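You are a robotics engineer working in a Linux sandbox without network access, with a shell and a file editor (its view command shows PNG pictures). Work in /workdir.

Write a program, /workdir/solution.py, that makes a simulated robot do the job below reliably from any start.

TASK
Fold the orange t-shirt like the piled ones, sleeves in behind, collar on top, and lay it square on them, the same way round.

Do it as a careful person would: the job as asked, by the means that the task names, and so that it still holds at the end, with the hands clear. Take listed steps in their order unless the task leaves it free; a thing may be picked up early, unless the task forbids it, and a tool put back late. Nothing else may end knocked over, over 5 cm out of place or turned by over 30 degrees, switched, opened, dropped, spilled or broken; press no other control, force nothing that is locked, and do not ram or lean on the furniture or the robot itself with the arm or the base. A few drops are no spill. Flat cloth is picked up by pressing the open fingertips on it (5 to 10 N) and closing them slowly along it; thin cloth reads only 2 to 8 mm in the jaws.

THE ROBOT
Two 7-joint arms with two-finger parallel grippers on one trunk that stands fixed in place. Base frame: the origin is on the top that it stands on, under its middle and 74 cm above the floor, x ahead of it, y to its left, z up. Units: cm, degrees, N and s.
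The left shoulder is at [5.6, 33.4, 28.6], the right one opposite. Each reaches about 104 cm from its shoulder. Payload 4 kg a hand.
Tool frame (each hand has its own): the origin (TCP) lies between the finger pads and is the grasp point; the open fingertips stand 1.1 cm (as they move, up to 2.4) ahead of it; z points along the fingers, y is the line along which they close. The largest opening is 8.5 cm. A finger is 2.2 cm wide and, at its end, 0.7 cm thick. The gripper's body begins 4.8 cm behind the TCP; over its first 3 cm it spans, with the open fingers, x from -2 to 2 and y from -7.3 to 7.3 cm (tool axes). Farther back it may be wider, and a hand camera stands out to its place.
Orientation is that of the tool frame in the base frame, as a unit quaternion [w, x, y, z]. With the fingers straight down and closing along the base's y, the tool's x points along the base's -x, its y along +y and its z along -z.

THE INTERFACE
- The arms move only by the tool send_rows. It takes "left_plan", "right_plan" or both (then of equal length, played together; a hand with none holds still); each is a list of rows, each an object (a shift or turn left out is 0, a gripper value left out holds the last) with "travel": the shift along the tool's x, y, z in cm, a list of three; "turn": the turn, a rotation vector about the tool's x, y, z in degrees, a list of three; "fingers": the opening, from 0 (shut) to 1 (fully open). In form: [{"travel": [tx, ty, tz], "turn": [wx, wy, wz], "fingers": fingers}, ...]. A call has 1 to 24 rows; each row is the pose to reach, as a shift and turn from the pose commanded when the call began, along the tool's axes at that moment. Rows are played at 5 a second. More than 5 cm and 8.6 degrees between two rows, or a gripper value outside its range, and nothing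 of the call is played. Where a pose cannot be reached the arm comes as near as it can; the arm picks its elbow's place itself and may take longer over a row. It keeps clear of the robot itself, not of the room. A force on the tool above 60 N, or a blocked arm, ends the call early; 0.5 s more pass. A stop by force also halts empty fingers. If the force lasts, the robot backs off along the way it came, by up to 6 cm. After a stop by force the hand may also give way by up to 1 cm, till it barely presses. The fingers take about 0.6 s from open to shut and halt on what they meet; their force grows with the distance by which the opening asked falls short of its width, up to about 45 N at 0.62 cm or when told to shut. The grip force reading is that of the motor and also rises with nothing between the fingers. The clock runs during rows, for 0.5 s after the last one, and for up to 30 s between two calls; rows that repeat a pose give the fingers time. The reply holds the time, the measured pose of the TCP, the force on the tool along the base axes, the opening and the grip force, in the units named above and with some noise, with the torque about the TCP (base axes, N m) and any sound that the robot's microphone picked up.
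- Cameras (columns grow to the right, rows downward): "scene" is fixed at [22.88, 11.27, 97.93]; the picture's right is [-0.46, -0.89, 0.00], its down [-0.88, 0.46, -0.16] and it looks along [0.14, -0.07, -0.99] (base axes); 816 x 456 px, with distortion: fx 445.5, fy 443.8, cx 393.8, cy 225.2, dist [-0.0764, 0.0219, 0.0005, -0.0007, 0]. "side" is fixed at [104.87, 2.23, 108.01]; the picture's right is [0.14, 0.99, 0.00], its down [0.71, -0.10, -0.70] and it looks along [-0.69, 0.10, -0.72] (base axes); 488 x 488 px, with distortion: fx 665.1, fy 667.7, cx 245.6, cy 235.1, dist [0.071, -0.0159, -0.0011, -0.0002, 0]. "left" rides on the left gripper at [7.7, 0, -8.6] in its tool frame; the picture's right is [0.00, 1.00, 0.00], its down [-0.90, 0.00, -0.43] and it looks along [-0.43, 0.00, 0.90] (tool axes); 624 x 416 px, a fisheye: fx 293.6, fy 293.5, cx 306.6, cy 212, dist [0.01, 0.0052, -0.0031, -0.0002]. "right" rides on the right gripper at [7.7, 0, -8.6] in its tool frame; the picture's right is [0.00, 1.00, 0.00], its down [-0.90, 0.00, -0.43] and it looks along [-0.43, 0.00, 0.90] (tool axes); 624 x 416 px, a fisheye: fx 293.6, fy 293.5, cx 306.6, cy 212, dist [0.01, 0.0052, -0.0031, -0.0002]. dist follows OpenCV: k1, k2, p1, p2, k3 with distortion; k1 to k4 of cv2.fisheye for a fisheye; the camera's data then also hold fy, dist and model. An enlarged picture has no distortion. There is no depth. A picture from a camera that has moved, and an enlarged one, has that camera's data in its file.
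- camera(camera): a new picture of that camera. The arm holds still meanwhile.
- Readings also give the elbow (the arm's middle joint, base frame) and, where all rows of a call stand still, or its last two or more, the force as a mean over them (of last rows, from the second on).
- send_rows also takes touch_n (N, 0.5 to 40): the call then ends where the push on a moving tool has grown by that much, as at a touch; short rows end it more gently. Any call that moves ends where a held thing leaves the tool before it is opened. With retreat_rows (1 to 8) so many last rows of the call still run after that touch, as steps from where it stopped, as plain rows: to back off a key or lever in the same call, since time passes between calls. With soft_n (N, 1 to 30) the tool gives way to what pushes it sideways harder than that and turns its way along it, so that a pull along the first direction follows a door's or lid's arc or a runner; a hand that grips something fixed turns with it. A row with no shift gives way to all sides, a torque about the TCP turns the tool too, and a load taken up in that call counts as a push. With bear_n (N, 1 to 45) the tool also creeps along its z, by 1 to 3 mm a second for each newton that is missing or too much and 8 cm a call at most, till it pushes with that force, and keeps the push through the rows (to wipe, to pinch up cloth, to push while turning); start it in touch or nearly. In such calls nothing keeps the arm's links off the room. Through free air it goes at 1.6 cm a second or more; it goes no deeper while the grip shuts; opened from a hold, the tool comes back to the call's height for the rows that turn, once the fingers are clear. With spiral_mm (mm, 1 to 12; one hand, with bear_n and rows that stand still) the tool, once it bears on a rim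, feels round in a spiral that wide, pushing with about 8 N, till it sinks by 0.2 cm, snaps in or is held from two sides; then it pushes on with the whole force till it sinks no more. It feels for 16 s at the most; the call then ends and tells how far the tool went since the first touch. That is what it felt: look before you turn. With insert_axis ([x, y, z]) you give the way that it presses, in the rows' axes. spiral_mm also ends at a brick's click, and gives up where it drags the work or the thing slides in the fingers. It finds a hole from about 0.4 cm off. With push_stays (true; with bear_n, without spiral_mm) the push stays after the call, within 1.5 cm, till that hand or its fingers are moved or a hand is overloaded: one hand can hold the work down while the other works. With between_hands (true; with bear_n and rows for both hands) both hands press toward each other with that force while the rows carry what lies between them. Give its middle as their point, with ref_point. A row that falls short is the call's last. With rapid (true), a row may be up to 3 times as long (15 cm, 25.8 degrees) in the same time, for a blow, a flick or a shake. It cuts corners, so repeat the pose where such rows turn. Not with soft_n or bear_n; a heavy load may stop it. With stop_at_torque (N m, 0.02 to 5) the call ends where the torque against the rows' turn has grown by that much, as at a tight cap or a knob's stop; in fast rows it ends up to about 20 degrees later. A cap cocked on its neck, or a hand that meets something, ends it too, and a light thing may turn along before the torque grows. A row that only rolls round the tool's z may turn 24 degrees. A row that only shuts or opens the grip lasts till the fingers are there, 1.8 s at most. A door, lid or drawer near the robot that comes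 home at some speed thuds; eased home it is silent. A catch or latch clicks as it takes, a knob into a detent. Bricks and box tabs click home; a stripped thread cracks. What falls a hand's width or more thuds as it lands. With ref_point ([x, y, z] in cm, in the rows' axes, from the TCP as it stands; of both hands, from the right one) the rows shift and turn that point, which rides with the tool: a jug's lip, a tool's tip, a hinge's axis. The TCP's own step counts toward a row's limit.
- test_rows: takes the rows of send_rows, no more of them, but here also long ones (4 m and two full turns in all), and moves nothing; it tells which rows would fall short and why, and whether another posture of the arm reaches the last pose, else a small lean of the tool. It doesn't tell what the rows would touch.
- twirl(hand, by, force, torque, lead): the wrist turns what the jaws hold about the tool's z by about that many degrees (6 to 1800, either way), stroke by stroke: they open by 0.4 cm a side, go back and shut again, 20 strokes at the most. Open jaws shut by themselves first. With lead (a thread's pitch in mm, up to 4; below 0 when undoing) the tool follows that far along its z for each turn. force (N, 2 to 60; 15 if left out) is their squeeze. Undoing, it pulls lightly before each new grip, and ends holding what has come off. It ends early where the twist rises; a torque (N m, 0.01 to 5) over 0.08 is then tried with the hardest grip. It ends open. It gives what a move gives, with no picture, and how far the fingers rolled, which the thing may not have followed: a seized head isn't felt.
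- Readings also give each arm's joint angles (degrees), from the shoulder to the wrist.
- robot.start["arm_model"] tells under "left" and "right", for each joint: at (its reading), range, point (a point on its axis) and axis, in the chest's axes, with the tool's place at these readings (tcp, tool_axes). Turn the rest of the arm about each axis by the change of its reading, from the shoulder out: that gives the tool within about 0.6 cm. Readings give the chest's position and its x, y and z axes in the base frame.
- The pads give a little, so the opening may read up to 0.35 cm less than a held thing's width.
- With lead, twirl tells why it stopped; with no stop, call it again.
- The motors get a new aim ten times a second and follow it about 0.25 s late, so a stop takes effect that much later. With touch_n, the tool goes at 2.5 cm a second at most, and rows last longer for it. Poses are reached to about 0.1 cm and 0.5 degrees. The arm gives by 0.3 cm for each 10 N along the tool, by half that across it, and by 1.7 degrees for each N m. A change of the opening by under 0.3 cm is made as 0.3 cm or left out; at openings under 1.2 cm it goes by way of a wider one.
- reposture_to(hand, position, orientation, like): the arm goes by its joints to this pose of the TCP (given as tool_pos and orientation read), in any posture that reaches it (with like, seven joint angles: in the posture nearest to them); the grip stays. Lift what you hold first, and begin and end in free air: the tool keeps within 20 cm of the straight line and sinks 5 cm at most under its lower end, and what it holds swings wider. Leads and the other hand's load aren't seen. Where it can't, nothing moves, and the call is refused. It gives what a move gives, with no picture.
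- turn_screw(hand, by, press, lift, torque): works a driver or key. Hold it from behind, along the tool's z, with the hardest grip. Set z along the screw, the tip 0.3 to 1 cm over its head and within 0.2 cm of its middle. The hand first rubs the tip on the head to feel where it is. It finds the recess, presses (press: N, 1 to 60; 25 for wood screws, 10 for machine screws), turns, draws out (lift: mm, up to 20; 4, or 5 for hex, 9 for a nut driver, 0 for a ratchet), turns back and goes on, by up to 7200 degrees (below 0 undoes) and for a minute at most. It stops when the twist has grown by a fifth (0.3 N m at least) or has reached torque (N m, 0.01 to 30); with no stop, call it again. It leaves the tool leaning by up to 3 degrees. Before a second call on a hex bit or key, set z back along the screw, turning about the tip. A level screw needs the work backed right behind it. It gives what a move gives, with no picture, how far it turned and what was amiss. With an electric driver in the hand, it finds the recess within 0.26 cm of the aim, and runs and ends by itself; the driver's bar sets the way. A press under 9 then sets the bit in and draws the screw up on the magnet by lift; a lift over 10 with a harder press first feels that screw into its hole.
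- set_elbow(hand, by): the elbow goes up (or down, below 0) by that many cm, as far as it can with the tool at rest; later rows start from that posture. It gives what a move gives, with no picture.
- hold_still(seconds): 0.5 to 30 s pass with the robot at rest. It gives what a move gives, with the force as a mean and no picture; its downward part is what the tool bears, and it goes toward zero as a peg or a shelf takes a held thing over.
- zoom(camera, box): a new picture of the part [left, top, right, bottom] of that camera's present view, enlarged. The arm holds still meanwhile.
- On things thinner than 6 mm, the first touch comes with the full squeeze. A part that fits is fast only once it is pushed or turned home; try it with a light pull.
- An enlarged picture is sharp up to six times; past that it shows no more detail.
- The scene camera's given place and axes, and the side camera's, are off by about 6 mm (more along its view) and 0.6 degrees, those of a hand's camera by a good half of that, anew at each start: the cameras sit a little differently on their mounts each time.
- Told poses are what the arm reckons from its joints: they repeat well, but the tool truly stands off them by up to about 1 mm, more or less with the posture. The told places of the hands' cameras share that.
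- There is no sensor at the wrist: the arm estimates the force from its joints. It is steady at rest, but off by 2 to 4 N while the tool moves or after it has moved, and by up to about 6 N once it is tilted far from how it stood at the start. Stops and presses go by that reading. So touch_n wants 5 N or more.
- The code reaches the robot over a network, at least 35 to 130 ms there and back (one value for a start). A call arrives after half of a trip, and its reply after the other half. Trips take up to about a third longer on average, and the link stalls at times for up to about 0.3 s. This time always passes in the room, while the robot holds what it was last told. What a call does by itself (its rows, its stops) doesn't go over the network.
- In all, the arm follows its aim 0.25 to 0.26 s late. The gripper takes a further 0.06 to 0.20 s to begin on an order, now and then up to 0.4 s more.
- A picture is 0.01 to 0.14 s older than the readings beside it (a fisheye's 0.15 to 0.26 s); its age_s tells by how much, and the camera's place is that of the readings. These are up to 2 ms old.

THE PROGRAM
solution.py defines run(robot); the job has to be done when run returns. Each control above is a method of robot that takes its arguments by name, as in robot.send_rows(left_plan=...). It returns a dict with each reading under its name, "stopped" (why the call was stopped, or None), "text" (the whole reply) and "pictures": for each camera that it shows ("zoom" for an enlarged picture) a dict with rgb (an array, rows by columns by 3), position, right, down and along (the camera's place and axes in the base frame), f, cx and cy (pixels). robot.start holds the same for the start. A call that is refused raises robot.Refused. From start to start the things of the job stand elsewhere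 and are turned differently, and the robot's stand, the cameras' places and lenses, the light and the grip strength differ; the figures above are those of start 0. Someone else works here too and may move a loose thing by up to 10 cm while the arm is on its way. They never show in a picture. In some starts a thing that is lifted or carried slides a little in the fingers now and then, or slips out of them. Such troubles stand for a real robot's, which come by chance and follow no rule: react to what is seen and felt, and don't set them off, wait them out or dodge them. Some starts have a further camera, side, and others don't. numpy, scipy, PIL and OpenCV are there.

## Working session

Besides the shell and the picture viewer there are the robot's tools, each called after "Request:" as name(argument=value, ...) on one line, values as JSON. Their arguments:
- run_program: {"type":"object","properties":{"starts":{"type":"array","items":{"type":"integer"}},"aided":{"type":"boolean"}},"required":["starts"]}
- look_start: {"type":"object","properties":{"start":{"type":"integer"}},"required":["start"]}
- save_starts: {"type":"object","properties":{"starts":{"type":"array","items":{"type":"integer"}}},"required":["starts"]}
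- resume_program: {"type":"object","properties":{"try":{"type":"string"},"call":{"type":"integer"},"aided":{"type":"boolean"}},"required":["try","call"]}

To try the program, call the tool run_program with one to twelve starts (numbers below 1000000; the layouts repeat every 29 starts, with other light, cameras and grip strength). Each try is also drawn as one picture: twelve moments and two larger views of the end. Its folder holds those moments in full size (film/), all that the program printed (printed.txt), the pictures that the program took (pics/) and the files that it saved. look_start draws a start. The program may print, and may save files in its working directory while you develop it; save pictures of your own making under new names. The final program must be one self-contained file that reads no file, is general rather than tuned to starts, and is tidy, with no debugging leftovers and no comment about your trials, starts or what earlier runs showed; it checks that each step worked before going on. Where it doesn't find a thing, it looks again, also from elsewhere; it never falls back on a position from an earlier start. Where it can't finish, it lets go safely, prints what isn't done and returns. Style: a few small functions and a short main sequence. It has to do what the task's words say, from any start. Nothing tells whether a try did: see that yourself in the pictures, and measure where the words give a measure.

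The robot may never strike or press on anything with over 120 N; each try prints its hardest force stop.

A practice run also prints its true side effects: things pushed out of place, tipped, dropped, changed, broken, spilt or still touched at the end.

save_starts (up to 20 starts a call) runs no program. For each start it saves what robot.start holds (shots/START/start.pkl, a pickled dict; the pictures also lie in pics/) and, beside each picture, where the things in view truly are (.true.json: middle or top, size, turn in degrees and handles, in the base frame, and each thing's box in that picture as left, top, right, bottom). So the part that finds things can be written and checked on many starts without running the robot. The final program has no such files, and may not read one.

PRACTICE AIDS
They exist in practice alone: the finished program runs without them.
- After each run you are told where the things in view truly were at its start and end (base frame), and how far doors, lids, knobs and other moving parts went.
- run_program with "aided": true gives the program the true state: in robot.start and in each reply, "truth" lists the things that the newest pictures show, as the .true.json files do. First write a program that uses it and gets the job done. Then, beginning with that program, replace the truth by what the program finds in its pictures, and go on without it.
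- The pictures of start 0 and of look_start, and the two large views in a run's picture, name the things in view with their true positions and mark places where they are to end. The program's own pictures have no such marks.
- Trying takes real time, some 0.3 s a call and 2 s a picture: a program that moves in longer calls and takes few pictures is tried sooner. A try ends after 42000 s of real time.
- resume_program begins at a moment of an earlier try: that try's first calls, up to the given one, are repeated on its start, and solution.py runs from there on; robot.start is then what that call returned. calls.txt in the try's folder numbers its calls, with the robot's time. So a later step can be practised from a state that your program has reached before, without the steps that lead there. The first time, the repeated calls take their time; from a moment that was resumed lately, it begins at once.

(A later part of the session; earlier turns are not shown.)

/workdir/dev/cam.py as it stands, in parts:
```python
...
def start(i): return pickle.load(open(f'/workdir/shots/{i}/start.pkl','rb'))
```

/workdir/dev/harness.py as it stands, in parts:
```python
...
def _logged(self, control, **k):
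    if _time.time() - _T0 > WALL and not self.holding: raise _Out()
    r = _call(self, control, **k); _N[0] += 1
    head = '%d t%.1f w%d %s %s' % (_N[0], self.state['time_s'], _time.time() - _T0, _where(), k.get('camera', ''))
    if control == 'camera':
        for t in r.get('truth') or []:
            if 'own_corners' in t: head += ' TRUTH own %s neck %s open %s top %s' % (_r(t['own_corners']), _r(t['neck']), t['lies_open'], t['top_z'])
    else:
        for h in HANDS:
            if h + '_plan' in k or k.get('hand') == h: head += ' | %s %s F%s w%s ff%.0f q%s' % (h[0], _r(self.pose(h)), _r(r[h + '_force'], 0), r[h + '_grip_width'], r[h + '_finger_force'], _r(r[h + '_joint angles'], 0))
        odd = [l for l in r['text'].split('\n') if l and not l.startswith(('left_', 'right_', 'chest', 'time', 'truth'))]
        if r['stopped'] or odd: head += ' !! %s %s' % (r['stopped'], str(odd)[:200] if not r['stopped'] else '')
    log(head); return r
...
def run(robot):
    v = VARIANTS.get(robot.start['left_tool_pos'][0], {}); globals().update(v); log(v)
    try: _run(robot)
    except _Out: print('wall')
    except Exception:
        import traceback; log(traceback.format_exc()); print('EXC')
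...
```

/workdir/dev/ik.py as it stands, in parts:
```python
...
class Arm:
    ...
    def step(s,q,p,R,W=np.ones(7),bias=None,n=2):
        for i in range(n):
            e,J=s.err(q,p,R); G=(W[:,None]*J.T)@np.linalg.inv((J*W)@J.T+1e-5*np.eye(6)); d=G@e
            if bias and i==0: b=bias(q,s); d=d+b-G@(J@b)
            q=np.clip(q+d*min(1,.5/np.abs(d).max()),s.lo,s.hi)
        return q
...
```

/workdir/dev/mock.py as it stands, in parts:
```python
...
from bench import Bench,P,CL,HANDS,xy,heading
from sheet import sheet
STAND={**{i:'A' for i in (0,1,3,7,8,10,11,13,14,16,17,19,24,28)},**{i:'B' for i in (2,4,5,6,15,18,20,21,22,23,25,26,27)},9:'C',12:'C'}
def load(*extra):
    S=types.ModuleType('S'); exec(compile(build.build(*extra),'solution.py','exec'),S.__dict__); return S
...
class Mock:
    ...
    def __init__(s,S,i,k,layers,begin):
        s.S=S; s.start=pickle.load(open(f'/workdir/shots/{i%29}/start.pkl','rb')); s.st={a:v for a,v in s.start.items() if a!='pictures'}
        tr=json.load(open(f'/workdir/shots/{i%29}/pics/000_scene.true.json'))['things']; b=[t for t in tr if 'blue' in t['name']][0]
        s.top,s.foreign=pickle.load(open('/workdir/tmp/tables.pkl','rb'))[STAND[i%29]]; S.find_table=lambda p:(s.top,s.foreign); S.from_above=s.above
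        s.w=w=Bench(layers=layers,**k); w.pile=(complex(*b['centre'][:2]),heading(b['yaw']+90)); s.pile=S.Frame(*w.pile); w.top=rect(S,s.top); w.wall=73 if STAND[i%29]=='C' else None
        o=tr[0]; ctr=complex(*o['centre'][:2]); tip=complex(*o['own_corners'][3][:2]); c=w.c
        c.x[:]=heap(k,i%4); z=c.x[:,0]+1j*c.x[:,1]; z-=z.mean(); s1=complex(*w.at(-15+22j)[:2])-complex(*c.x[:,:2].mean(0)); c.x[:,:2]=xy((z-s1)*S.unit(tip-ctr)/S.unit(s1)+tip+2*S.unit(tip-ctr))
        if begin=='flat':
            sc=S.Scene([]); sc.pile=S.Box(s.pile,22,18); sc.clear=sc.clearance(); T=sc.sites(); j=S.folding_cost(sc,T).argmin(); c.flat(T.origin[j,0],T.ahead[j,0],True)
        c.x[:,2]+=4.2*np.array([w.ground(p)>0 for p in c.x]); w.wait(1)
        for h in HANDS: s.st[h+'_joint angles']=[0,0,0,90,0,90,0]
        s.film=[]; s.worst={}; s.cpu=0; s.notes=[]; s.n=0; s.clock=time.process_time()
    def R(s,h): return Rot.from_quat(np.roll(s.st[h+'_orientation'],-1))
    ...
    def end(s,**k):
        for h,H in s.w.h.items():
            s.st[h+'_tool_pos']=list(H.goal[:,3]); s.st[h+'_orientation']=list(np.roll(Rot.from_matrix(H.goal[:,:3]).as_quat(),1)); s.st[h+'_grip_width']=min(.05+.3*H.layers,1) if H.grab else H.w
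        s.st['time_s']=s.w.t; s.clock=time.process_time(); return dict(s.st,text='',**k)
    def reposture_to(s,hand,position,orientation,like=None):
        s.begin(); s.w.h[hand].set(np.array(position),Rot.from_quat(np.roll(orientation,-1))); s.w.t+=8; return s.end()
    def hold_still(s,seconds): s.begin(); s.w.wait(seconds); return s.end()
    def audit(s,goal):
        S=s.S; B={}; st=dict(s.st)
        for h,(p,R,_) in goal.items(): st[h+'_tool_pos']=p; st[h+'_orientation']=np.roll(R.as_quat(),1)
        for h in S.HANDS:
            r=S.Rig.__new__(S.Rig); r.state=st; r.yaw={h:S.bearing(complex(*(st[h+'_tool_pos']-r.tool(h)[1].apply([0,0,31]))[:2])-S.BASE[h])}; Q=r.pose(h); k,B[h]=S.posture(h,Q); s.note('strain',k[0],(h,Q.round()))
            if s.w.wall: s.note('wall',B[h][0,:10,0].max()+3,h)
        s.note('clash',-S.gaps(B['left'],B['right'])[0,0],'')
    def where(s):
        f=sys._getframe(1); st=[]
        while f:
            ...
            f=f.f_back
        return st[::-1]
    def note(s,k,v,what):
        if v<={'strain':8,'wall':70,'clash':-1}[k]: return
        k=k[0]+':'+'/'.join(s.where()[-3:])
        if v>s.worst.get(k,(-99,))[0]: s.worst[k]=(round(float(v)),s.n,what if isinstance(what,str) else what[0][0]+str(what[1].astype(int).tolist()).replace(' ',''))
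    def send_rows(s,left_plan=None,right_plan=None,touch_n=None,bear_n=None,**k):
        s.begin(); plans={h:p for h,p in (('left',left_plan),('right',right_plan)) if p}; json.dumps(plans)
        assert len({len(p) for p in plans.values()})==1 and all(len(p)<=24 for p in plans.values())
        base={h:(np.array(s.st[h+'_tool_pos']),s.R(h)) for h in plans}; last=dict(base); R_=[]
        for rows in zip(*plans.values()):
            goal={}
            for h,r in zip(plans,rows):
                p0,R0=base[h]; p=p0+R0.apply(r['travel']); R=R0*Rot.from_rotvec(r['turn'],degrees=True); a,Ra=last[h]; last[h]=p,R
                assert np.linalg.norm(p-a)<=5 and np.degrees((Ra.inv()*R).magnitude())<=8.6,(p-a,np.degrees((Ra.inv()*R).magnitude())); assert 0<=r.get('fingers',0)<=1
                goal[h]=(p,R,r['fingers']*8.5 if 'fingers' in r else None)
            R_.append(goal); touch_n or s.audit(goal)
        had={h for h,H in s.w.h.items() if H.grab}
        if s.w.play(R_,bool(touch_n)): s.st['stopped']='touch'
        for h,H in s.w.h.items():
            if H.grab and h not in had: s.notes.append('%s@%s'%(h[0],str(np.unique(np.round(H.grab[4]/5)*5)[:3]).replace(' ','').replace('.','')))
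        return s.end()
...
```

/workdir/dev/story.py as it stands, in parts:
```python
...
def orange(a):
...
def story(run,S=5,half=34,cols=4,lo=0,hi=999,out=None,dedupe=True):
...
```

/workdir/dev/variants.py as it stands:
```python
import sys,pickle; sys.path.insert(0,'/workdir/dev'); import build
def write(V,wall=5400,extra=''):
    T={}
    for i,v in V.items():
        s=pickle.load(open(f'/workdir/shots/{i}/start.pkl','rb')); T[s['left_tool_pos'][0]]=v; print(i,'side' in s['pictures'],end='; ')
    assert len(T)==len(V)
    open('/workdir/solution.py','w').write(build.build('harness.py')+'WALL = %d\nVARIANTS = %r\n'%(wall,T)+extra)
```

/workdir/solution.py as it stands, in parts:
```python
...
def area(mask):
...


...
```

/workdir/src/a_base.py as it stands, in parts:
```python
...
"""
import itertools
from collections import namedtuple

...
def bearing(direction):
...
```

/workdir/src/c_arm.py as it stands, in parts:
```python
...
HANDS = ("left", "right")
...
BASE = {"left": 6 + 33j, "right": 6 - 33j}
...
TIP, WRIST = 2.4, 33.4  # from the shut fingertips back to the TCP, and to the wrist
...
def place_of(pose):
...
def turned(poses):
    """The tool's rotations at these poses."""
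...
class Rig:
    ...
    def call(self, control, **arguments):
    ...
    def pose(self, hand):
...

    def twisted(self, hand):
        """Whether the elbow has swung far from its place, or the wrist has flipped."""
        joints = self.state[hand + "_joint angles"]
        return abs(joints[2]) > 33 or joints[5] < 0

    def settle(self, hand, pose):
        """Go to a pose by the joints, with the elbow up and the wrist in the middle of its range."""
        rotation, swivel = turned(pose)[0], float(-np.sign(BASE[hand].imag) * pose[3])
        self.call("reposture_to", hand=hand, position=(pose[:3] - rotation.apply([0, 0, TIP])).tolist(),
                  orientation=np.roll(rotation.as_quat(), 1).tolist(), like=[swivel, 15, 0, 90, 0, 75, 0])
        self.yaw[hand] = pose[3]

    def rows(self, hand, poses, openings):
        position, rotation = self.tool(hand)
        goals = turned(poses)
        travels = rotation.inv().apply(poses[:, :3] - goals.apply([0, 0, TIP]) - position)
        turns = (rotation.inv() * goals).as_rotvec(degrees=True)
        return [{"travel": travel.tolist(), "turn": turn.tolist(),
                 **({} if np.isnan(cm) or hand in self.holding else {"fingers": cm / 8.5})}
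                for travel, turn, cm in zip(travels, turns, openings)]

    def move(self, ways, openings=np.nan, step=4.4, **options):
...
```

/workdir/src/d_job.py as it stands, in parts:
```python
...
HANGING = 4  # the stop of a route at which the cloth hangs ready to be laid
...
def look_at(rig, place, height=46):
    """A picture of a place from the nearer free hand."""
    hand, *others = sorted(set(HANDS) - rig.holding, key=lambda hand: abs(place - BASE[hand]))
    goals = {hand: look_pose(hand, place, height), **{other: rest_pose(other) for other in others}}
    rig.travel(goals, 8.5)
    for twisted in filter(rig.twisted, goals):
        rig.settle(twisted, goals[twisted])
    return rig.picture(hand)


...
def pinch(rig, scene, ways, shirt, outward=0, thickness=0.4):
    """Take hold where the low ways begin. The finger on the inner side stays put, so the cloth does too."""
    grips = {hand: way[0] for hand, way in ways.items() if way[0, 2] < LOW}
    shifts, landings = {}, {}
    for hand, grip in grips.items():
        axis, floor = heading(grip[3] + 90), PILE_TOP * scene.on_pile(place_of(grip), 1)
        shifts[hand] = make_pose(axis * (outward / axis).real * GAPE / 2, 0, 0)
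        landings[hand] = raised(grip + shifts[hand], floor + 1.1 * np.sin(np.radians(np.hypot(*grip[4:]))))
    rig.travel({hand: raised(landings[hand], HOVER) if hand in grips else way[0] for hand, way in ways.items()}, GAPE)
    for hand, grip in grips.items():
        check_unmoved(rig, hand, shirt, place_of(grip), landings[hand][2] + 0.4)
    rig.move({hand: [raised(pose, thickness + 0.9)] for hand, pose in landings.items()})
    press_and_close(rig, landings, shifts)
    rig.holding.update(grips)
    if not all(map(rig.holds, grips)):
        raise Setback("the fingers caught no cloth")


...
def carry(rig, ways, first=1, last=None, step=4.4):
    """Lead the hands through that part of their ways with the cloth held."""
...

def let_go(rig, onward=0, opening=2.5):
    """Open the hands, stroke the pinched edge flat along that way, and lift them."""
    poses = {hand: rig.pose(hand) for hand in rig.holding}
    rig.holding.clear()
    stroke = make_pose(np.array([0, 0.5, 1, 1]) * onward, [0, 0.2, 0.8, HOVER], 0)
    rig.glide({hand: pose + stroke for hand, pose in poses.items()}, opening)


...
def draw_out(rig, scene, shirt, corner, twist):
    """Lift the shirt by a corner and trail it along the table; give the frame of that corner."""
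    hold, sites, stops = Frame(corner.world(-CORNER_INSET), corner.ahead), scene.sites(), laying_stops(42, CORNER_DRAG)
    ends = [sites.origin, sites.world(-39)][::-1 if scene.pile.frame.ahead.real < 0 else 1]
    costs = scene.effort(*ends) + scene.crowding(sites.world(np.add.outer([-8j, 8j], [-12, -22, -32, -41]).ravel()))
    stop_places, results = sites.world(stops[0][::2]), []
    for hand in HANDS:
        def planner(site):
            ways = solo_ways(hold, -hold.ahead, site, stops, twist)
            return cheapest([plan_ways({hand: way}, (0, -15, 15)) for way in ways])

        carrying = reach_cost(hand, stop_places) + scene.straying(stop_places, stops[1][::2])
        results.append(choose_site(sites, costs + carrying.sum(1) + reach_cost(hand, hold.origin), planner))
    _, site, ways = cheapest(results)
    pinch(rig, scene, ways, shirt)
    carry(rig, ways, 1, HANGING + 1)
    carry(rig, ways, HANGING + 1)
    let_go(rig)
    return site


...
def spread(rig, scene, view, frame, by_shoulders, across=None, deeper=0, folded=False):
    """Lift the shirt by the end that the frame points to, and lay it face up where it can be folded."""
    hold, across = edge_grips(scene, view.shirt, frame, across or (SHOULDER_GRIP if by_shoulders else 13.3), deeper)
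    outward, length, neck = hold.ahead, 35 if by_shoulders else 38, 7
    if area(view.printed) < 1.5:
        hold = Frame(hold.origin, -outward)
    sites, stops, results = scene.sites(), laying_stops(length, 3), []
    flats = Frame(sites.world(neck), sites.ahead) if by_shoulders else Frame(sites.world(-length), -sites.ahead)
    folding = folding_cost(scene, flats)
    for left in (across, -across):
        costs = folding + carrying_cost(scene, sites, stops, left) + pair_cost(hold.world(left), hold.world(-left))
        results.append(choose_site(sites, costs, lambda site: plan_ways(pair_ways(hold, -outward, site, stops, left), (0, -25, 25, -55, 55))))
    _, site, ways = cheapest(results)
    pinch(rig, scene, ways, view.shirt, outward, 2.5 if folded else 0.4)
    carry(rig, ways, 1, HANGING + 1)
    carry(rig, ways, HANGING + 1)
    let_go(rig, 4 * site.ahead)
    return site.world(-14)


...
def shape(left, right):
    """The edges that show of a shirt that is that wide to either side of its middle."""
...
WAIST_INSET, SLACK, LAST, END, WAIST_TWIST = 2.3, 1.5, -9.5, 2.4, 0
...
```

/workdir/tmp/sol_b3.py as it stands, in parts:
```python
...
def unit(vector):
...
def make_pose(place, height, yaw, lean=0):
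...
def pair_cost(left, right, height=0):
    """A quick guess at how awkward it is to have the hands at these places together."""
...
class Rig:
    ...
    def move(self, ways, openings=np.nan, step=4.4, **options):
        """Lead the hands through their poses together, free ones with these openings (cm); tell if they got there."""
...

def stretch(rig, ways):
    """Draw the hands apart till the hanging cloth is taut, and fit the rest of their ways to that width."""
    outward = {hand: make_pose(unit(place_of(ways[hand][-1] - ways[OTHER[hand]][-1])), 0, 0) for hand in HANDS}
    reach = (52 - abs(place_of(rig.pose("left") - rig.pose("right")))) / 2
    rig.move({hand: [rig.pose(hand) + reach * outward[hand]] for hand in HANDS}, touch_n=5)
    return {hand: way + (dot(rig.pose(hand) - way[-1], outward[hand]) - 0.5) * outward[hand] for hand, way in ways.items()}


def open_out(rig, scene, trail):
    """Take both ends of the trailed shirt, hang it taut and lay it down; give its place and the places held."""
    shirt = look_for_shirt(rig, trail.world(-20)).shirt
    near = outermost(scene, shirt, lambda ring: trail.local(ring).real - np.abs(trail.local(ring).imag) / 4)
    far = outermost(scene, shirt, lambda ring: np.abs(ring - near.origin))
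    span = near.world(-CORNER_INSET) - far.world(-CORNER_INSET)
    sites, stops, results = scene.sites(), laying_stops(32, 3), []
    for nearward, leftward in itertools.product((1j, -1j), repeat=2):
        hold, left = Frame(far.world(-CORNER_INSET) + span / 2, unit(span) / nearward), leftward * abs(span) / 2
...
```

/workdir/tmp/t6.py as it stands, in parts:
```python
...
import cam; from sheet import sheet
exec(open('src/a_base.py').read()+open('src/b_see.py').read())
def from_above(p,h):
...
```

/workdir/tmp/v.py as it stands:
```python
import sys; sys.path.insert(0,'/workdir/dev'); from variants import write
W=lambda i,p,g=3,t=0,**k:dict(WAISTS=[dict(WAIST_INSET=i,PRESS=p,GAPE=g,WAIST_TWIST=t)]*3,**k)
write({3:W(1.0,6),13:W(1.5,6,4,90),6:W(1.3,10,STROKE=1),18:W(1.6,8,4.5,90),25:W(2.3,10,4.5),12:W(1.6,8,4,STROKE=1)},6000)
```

```bash
cd /workdir; python3 - <<'E'
s=open('src/c_arm.py').read()
a=s.index('    def twisted('); b=s.index('    def rows(')
s=s[:a]+'''    def settle(self, hand, pose):
        """Go to a pose by the joints, with the elbow up and the wrist bent the usual way."""
        rotation, swivel = turned(pose)[0], float(-np.sign(BASE[hand].imag) * bearing(place_of(pose) - BASE[hand]))
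        self.call("reposture_to", hand=hand, position=(pose[:3] - rotation.apply([0, 0, TIP])).tolist(),
                  orientation=np.roll(rotation.as_quat(), 1).tolist(), like=[swivel, 15, 0, 90, 0, 75, 0])
        self.yaw[hand] = pose[3]

    def unwind(self, limit=55):
        """Settle an arm whose elbow has swung out by more than that or whose wrist has flipped, lest a joint run out."""
        for hand in HANDS:
            joints = self.state[hand + "_joint angles"]
            if abs(joints[2]) > limit or joints[5] < 0:
                with contextlib.suppress(self.robot.Refused):
                    self.settle(hand, self.pose(hand))

'''+s[b:]
open('src/c_arm.py','w').write(s)
s=open('src/a_base.py').read(); s=s.replace('import itertools\n','import contextlib\nimport itertools\n'); open('src/a_base.py','w').write(s)
s=open('src/d_job.py').read()
s=s.replace('''    for twisted in filter(rig.twisted, goals):
        rig.settle(twisted, goals[twisted])
''','''    rig.unwind(33)
''')
s=s.replace('''    for hand, grip in grips.items():
        check_unmoved''','''    rig.unwind()
    for hand, grip in grips.items():
        check_unmoved''')
s=s.replace('''    carry(rig, ways, 1, HANGING + 1)
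''','''    hang(rig, ways)
''')
s=s.replace('''def let_go(''','''def hang(rig, ways):
    carry(rig, ways, 1, HANGING + 1)
    rig.unwind(60)


def let_go(''')
s=s.replace("    if area(view.printed) < 1.5:\n","    if by_shoulders and area(view.printed) < 1.5:\n")
open('src/d_job.py','w').write(s)

s=open('dev/mock.py').read()
s=s.replace("from sheet import sheet\n","from sheet import sheet\nfrom ik import Arm\n")
s=s.replace("        for h in HANDS: s.st[h+'_joint angles']=[0,0,0,90,0,90,0]\n","        s.arm={h:Arm(m) for h,m in s.start['arm_model'].items()}; s.q={h:np.radians(s.st[h+'_joint angles']) for h in HANDS}\n")
s=s.replace("        s.st['time_s']=s.w.t;","        for h in HANDS: s.st[h+'_joint angles']=list(np.degrees(s.q[h]))\n        s.st['time_s']=s.w.t;")
s=s.replace("s.w.t+=8; return s.end()","""s.w.t+=4; q=np.radians(like); R=Rot.from_quat(np.roll(orientation,-1)).as_matrix()
        if s.n>3: s.notes.append('~%s%s%d'%(hand[0],s.where()[-3][:4],np.degrees(s.q[hand][2])))
        q=min((q+np.eye(7)[6]*a for a in np.arange(-2.8,2.9,.4)),key=lambda q:np.linalg.norm(s.arm[hand].fk(q)[1]-R))
        for _ in range(40): q=s.arm[hand].step(q,np.array(position),R,bias=lambda q,a:-.3*np.eye(7)[2]*q[2])
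        s.q[hand]=q; return s.end()""")
s=s.replace("            R_.append(goal); touch_n or s.audit(goal)\n","""            R_.append(goal); touch_n or s.audit(goal)
            for h,(p,R,_) in goal.items():
                q=s.q[h]=s.arm[h].step(s.q[h],p,R.as_matrix(),n=3); s.note('elbow',abs(np.degrees(q[2])),h[0]); m=np.degrees(np.maximum(q-s.arm[h].hi,s.arm[h].lo-q)); s.note('limit',m.max(),h[0]+str(m.argmax()+1))
""")
s=s.replace("{'strain':8,'wall':70,'clash':-1}","{'strain':8,'wall':70,'clash':-1,'elbow':65,'limit':-.5}")
open('dev/mock.py','w').write(s)
s=open('dev/variants.py').read(); s=s.replace("T[s['left_tool_pos'][0]]=v","T[tuple(s['left_tool_pos']+s['right_tool_pos'])]=v"); open('dev/variants.py','w').write(s)
s=open('dev/harness.py').read(); s=s.replace("VARIANTS.get(robot.start['left_tool_pos'][0], {})","VARIANTS.get((*robot.start['left_tool_pos'], *robot.start['right_tool_pos']), {})").replace("l.startswith(('left_', 'right_', 'chest', 'time', 'truth'))]","l.startswith(('left_', 'right_', 'chest', 'time', 'truth')) and 'joints allow' not in l]").replace("(r['stopped'], str(odd)[:200] if not r['stopped'] else '')","(str(r['stopped'])[:110].replace('the force on the tool changed by as much as was asked; the commanded pose now', 'TOUCH'), str(odd)[:200] if not r['stopped'] else '')"); open('dev/harness.py','w').write(s)
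E
python3 dev/mock.py 12 6 3 18 TMAX=260; python3 tmp/v.py && grep -c "def tuck_sides" solution.py && tail -2 solution.py
```

```text
6 B BAD z3.1 L24.3 W35.1 s7.0 e[0.7,0.7,7.5,8.7] top0.79 t164 act88 cpu4 wall35 |draw_o 1/0 |open_o 14/0 |spread 18/0 ~rhang-60 |tuck 0/0 |tuck 2/0 |pile_u 12/2 ~llook149 <off by 7.2> 
      s:open_o/carry=62#29r[10,-42,1,-100,0,22] l:open_o/carry=0#29r4 s:open_o/let_go/glide=26#30r[10,-42,1,-100,1,28] l:open_o/let_go/glide=0#30r4 s:look_f/look_a/travel=8#31r[22,-32,46,2,2,0] s:pile_u/carry=32#82l[21,21,22,-71,20,-9] e:pile_u/carry=137#82l e:pile_u/let_go/glide=137#83l e:look_f/look_a/travel=150#84l
12 C BAD z5.2 L24.2 W28.8 s5.0 e[-0.3,1.6,5.6,4.2] top0.81 t214 act110 cpu6 wall40 |draw_o 1/0 |open_o 1/1 |spread 19/0 |spread 11/0 ~rlook-35 |spread 12/0 |tuck 2/0 |tuck 2/0 |pile_u 16/3 ~rhang-112 <off by 4.4> 
      e:pile_u/pinch/travel=85#98r e:pile_u/hang/carry=112#105r
3 A BAD z1.4 L24.1 W35.3 s7.2 e[0.7,0.6,9.0,7.5] top0.79 t169 act79 cpu4 wall50 |draw_o 3/0 |open_o 3/0 ~llook-52 |spread 14/0 |tuck 0/0 |tuck 1/0 ~llook53 |pile_u 43/9 <off by 7.9> 
18 B BAD z-1.5 L21.0 W41.9 s15.3 e[-7.2,5.3,44.1,-21.2] top0.65 t262 act153 cpu7 wall62 |draw_o 2/0 |open_o 14/0 |draw_o 7/0 |open_o 13/1 |spread 60/17 ~rlook-38 |spread 20/1 |spread 21/1 ~llook-118 |tuck 3/0 ~rlook-34 |tuck 1/0 <TMAX> 
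      s:open_o/carry=17#29r[10,-45,1,-100,0,22] s:look_f/look_a/travel=8#55r[22,-32,46,2,2,0] s:spread/hang/carry=17#65r[6,-38,27,-124,0,68] e:spread/carry=138#94l e:spread/let_go/glide=138#95l e:look_f/look_a/travel=132#96l
3 True; 13 True; 6 True; 18 True; 25 True; 12 True; 1
WALL = 6000
VARIANTS = {(43.52, 32.5, 33.19, 45.5, -6.87, 27.62): {'WAISTS': [{'WAIST_INSET': 1.0, 'PRESS': 6, 'GAPE': 3, 'WAIST_TWIST': 0}, {'WAIST_INSET': 1.0, 'PRESS': 6, 'GAPE': 3, 'WAIST_TWIST': 0}, {'WAIST_INSET': 1.0, 'PRESS': 6, 'GAPE': 3, 'WAIST_TWIST': 0}]}, (46.08, 28.86, 33.91, 44.46, -11.7, 31.96): {'WAISTS': [{'WAIST_INSET': 1.5, 'PRESS': 6, 'GAPE': 4, 'WAIST_TWIST': 90}, {'WAIST_INSET': 1.5, 'PRESS': 6, 'GAPE': 4, 'WAIST_TWIST': 90}, {'WAIST_INSET': 1.5, 'PRESS': 6, 'GAPE': 4, 'WAIST_TWIST': 90}]}, (46.01, 0.89, 36.55, 42.38, -53.59, 34.72): {'WAISTS': [{'WAIST_INSET': 1.3, 'PRESS': 10, 'GAPE': 3, 'WAIST_TWIST': 0}, {'WAIST_INSET': 1.3, 'PRESS': 10, 'GAPE': 3, 'WAIST_TWIST': 0}, {'WAIST_INSET': 1.3, 'PRESS': 10, 'GAPE': 3, 'WAIST_TWIST': 0}], 'STROKE': 1}, (45.91, 2.56, 36.46, 50.35, -59.18, 27.12): {'WAISTS': [{'WAIST_INSET': 1.6, 'PRESS': 8, 'GAPE': 4.5, 'WAIST_TWIST': 90}, {'WAIST_INSET': 1.6, 'PRESS': 8, 'GAPE': 4.5, 'WAIST_TWIST': 90}, {'WAIST_INSET': 1.6, 'PRESS': 8, 'GAPE': 4.5, 'WAIST_TWIST': 90}]}, (45.91, 2.05, 36.58, 46.41, -59.24, 28.48): {'WAISTS': [{'WAIST_INSET': 2.3, 'PRESS': 10, 'GAPE': 4.5, 'WAIST_TWIST': 0}, {'WAIST_INSET': 2.3, 'PRESS': 10, 'GAPE': 4.5, 'WAIST_TWIST': 0}, {'WAIST_INSET': 2.3, 'PRESS': 10, 'GAPE': 4.5, 'WAIST_TWIST': 0}]}, (44.98, 56.64, 27.95, 37.71, 0.12, 30.97): {'WAISTS': [{'WAIST_INSET': 1.6, 'PRESS': 8, 'GAPE': 4, 'WAIST_TWIST': 0}, {'WAIST_INSET': 1.6, 'PRESS': 8, 'GAPE': 4, 'WAIST_TWIST': 0}, {'WAIST_INSET': 1.6, 'PRESS': 8, 'GAPE': 4, 'WAIST_TWIST':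 0}], 'STROKE': 1}}
```

```bash
cd /workdir; python3 - <<'E'
s=open('src/d_job.py').read()
a=s.index('def stretch('); b=s.index('def open_out(')
s=s[:a]+'''def stretch(rig, ways):
    """Draw the hands apart till the hanging cloth is taut, and fit the rest of their ways to that width."""
    left, right = (place_of(ways[hand][-1]) for hand in HANDS)
    across, apart = unit(left - right), lambda: abs(place_of(rig.pose("left") - rig.pose("right")))
    outward = make_pose(across * (52 - apart()) / 2, 0, 0)
    rig.move({"left": [rig.pose("left") + outward], "right": [rig.pose("right") - outward]}, touch_n=5)
    change = across * (apart() - 1 - abs(left - right))
    shares = np.array([0.5, 0, 1])
    share = shares[np.argmin(pair_cost(left + shares * change, right + (shares - 1) * change) + np.abs(shares - 0.5))]
    return {hand: ways[hand] + make_pose(part * change, 0, 0) for hand, part in zip(HANDS, (share, share - 1))}


'''+s[b:]
open('src/d_job.py','w').write(s)
E
python3 dev/mock.py 6 18 TMAX=100 V=1; python3 tmp/v.py && grep -c "def tuck_sides" solution.py && cp solution.py tmp/sol_b3.py; cat > tmp/bg.sh <<'E'
cd /workdir; sleep 20; cp -r src tmp/src_b3; python3 dev/mock.py $(seq 0 28) TMAX=330 WAIST_INSET=1.5 WAIST_TWIST=90 > tmp/mock_all.txt 2>&1
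E
nohup bash tmp/bg.sh >/dev/null 2>&1 &
```

```text
18 B BAD z-2.4 L39.6 W42.5 s15.8 e[4.1,12.6,43.8,-20.2] top0.47 t101 act59 cpu3 wall27 |draw_o 2/0 r@[-30+0j-30+5j-20+20j] |open_o 13/0 l@[-15-20j-10-20j] r@[-20+20j-15+15j-15+20j] |spread 27/0 l@[-40-15j-40-10j] r@[-40+10j-40+15j] ~rlook-49 <TMAX> 
      s:look_f/look_a/travel=8#31r[22,-32,46,2,2,0] e:look_f/look_a/travel=67#44r
6 B BAD z-2.4 L46.0 W45.1 s16.2 e[20.5,2.6,46.3,-20.1] top0.47 t101 act59 cpu2 wall28 |draw_o 1/0 r@[-30+0j-30+5j-20+20j] |open_o 13/0 l@[-15-20j-10-20j] r@[-20+20j-15+20j] |spread 29/0 l@[-40-15j] r@[-40+10j-40+15j] ~rhang-103 ~llook57 <TMAX> 
      s:look_f/look_a/travel=8#31r[22,-32,46,2,2,0] e:spread/hang/carry=103#41r
3 True; 13 True; 6 True; 18 True; 25 True; 12 True; 1
```

Request:
run_program(starts=[3,13,6,18,25,12], aided=true)

```text
start 3: the program ran to its end; ended at 418 s after 239 calls; force stops 0; side effects: none; picture: runs/015_start3/film.png
truly, at the start (base frame, cm): orange t-shirt middle [24.5, -1.1, 2.6], its own corners (two of the hem, then the upper outer ends) [[24.1, 0.8, 0.1], [21.2, -5.2, 0.1], [19.5, -9.1, 0.5], [26.9, 8.5, 0.1]], the middle of its top edge [15.0, -7.5, 0.1], 24% lying open; folded blue t-shirt middle [48.0, 39.6, 3.1], turned 59.0 degrees; folded green t-shirt middle [48.0, 39.9, 1.0], turned 56.0 degrees
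truly, at the end (base frame, cm): orange t-shirt middle [30.9, 4.5, 0.6], its own corners (two of the hem, then the upper outer ends) [[45.1, 23.3, 0.2], [27.4, 29.0, 0.5], [15.2, 0.9, 0.1], [26.1, -6.1, 0.1]], the middle of its top edge [24.9, -13.8, 0.2], 71% lying open; folded blue t-shirt middle [48.0, 39.6, 3.1], turned 59.0 degrees; folded green t-shirt middle [48.0, 39.9, 1.0], turned 56.0 degrees
a hand was held up
wall

start 13: the program ran to its end; ended at 426 s after 219 calls; force stops 0; side effects: lemon tee is still touched; picture: runs/015_start13/film.png
truly, at the start (base frame, cm): orange t-shirt middle [26.4, -2.6, 2.6], its own corners (two of the hem, then the upper outer ends) [[26.1, -0.7, 0.1], [22.9, -6.6, 0.1], [20.9, -10.3, 0.5], [29.3, 6.9, 0.1]], the middle of its top edge [16.5, -8.5, 0.1], 24% lying open; folded blue t-shirt middle [40.3, 36.6, 3.1], turned 60.0 degrees; folded green t-shirt middle [40.3, 36.9, 1.0], turned 57.0 degrees
truly, at the end (base frame, cm): orange t-shirt middle [26.4, 8.4, 0.9], its own corners (two of the hem, then the upper outer ends) [[28.5, 31.7, 1.2], [34.3, 18.2, 0.2], [22.4, -7.5, 0.1], [45.9, 10.7, 1.5]], the middle of its top edge [29.6, -8.2, 0.6], 50% lying open; folded blue t-shirt middle [40.2, 36.7, 3.1], turned 59.0 degrees; folded green t-shirt middle [40.2, 36.9, 1.0], turned 57.0 degrees
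the shirt has been moved
the shirt is not in the fingers
wall

start 6: the program ran to its end; ended at 193 s after 113 calls; force stops 0; side effects: none; picture: runs/015_start6/film.png
truly, at the start (base frame, cm): orange t-shirt middle [26.1, -9.5, 2.6], its own corners (two of the hem, then the upper outer ends) [[24.4, -8.7, 0.1], [27.6, -14.6, 0.1], [29.7, -18.3, 0.5], [19.7, -1.9, 0.1]], the middle of its top edge [25.8, -21.0, 0.1], 24% lying open; folded blue t-shirt middle [31.8, 19.8, 3.1], turned 109.0 degrees; folded green t-shirt middle [31.5, 20.3, 1.0], turned 106.0 degrees
truly, at the end (base frame, cm): orange t-shirt middle [32.1, 19.6, 5.4], its own corners (two of the hem, then the upper outer ends) [[27.3, 8.2, 3.5], [21.0, 27.5, 4.2], [24.7, 19.8, 4.8], [26.6, 13.4, 5.1]], the middle of its top edge [21.7, 15.8, 4.3], 33% lying open
off by 3.1

start 18: the program ran to its end; ended at 198 s after 114 calls; force stops 0; side effects: none; picture: runs/015_start18/film.png
truly, at the start (base frame, cm): orange t-shirt middle [30.5, -17.9, 2.6], its own corners (two of the hem, then the upper outer ends) [[28.6, -17.4, 0.1], [32.7, -22.7, 0.1], [35.3, -26.1, 0.5], [23.0, -11.4, 0.1]], the middle of its top edge [31.9, -29.3, 0.1], 24% lying open; folded blue t-shirt middle [30.2, 18.7, 3.1], turned 88.0 degrees; folded green t-shirt middle [30.4, 19.8, 1.0], turned 86.0 degrees
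truly, at the end (base frame, cm): orange t-shirt middle [31.4, 18.2, 5.5], its own corners (two of the hem, then the upper outer ends) [[28.4, 13.3, 5.4], [25.5, 26.8, 4.6], [25.0, 22.8, 4.3], [21.4, 16.5, 4.6]], the middle of its top edge [18.0, 18.2, 3.7], 34% lying open
off by 3.0

start 25: the program ran to its end; ended at 391 s after 217 calls; force stops 0; side effects: lemon tee is still touched; picture: runs/015_start25/film.png
truly, at the start (base frame, cm): orange t-shirt middle [31.1, -17.5, 2.6], its own corners (two of the hem, then the upper outer ends) [[29.5, -16.5, 0.1], [31.6, -22.8, 0.1], [33.0, -26.8, 0.5], [26.2, -8.9, 0.1]], the middle of its top edge [28.8, -28.7, 0.1], 24% lying open; folded blue t-shirt middle [29.6, 22.6, 3.1], turned 90.0 degrees; folded green t-shirt middle [29.7, 23.5, 1.0], turned 87.0 degrees
truly, at the end (base frame, cm): orange t-shirt middle [31.4, -11.3, 0.5], its own corners (two of the hem, then the upper outer ends) [[50.0, 4.9, 0.1], [19.7, 11.2, 0.6], [14.7, -18.8, 0.1], [49.0, -23.0, 0.1]], the middle of its top edge [26.5, -29.5, 0.4], 86% lying open; folded blue t-shirt middle [29.7, 23.0, 3.1], turned 88.0 degrees; folded green t-shirt middle [29.7, 23.6, 1.0], turned 87.0 degrees
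a hand was held up
wall

start 12: the program ran to its end; ended at 226 s after 132 calls; force stops 0; side effects: none; picture: runs/015_start12/film.png
truly, at the start (base frame, cm): orange t-shirt middle [17.5, 6.9, 2.6], its own corners (two of the hem, then the upper outer ends) [[19.4, 6.5, 0.1], [15.2, 11.7, 0.1], [12.5, 15.0, 0.5], [25.1, 0.6, 0.1]], the middle of its top edge [15.9, 18.3, 0.1], 24% lying open; white laundry tub middle [57.0, 57.0, 5.0], turned -87.0 degrees; folded blue t-shirt middle [25.6, -15.6, 3.1], turned -75.0 degrees; folded green t-shirt middle [25.8, -15.8, 1.0], turned -78.0 degrees
truly, at the end (base frame, cm): orange t-shirt middle [25.4, -15.5, 5.7], its own corners (two of the hem, then the upper outer ends) [[30.8, -5.7, 4.6], [31.9, -18.2, 5.5], [30.9, -13.1, 4.7], [29.5, -12.2, 4.6]], the middle of its top edge [37.9, -14.5, 4.2], 31% lying open
off by 2.5
```

```bash
cd /workdir; cat > dev/stories.py <<'E'
import sys; sys.path.insert(0,'/workdir/dev')
from story import *
k=dict(S=2.7,half=34,cols=8,lo=9); out='/workdir/tmp/a.png'; ims=[]
for a in sys.argv[1:]:
    if a.startswith('out='): out=a[4:]
    elif '=' in a: k[a.split('=')[0]]=eval(a.split('=')[1])
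for r in sys.argv[1:]:
    if '=' not in r: story(r,**k,out='/workdir/tmp/s.png'); ims.append(cv2.imread('/workdir/tmp/s.png'))
W=max(i.shape[1] for i in ims); cv2.imwrite(out,np.vstack([np.pad(i,((0,6),(0,W-i.shape[1]),(0,0))) for i in ims]))
E
python3 dev/stories.py 015_start6 015_start18 015_start12 S=3.6 cols=6 >/dev/null; python3 dev/stories.py 015_start3 015_start13 015_start25 out=tmp/b.png >/dev/null
```

```text
(no output)
```

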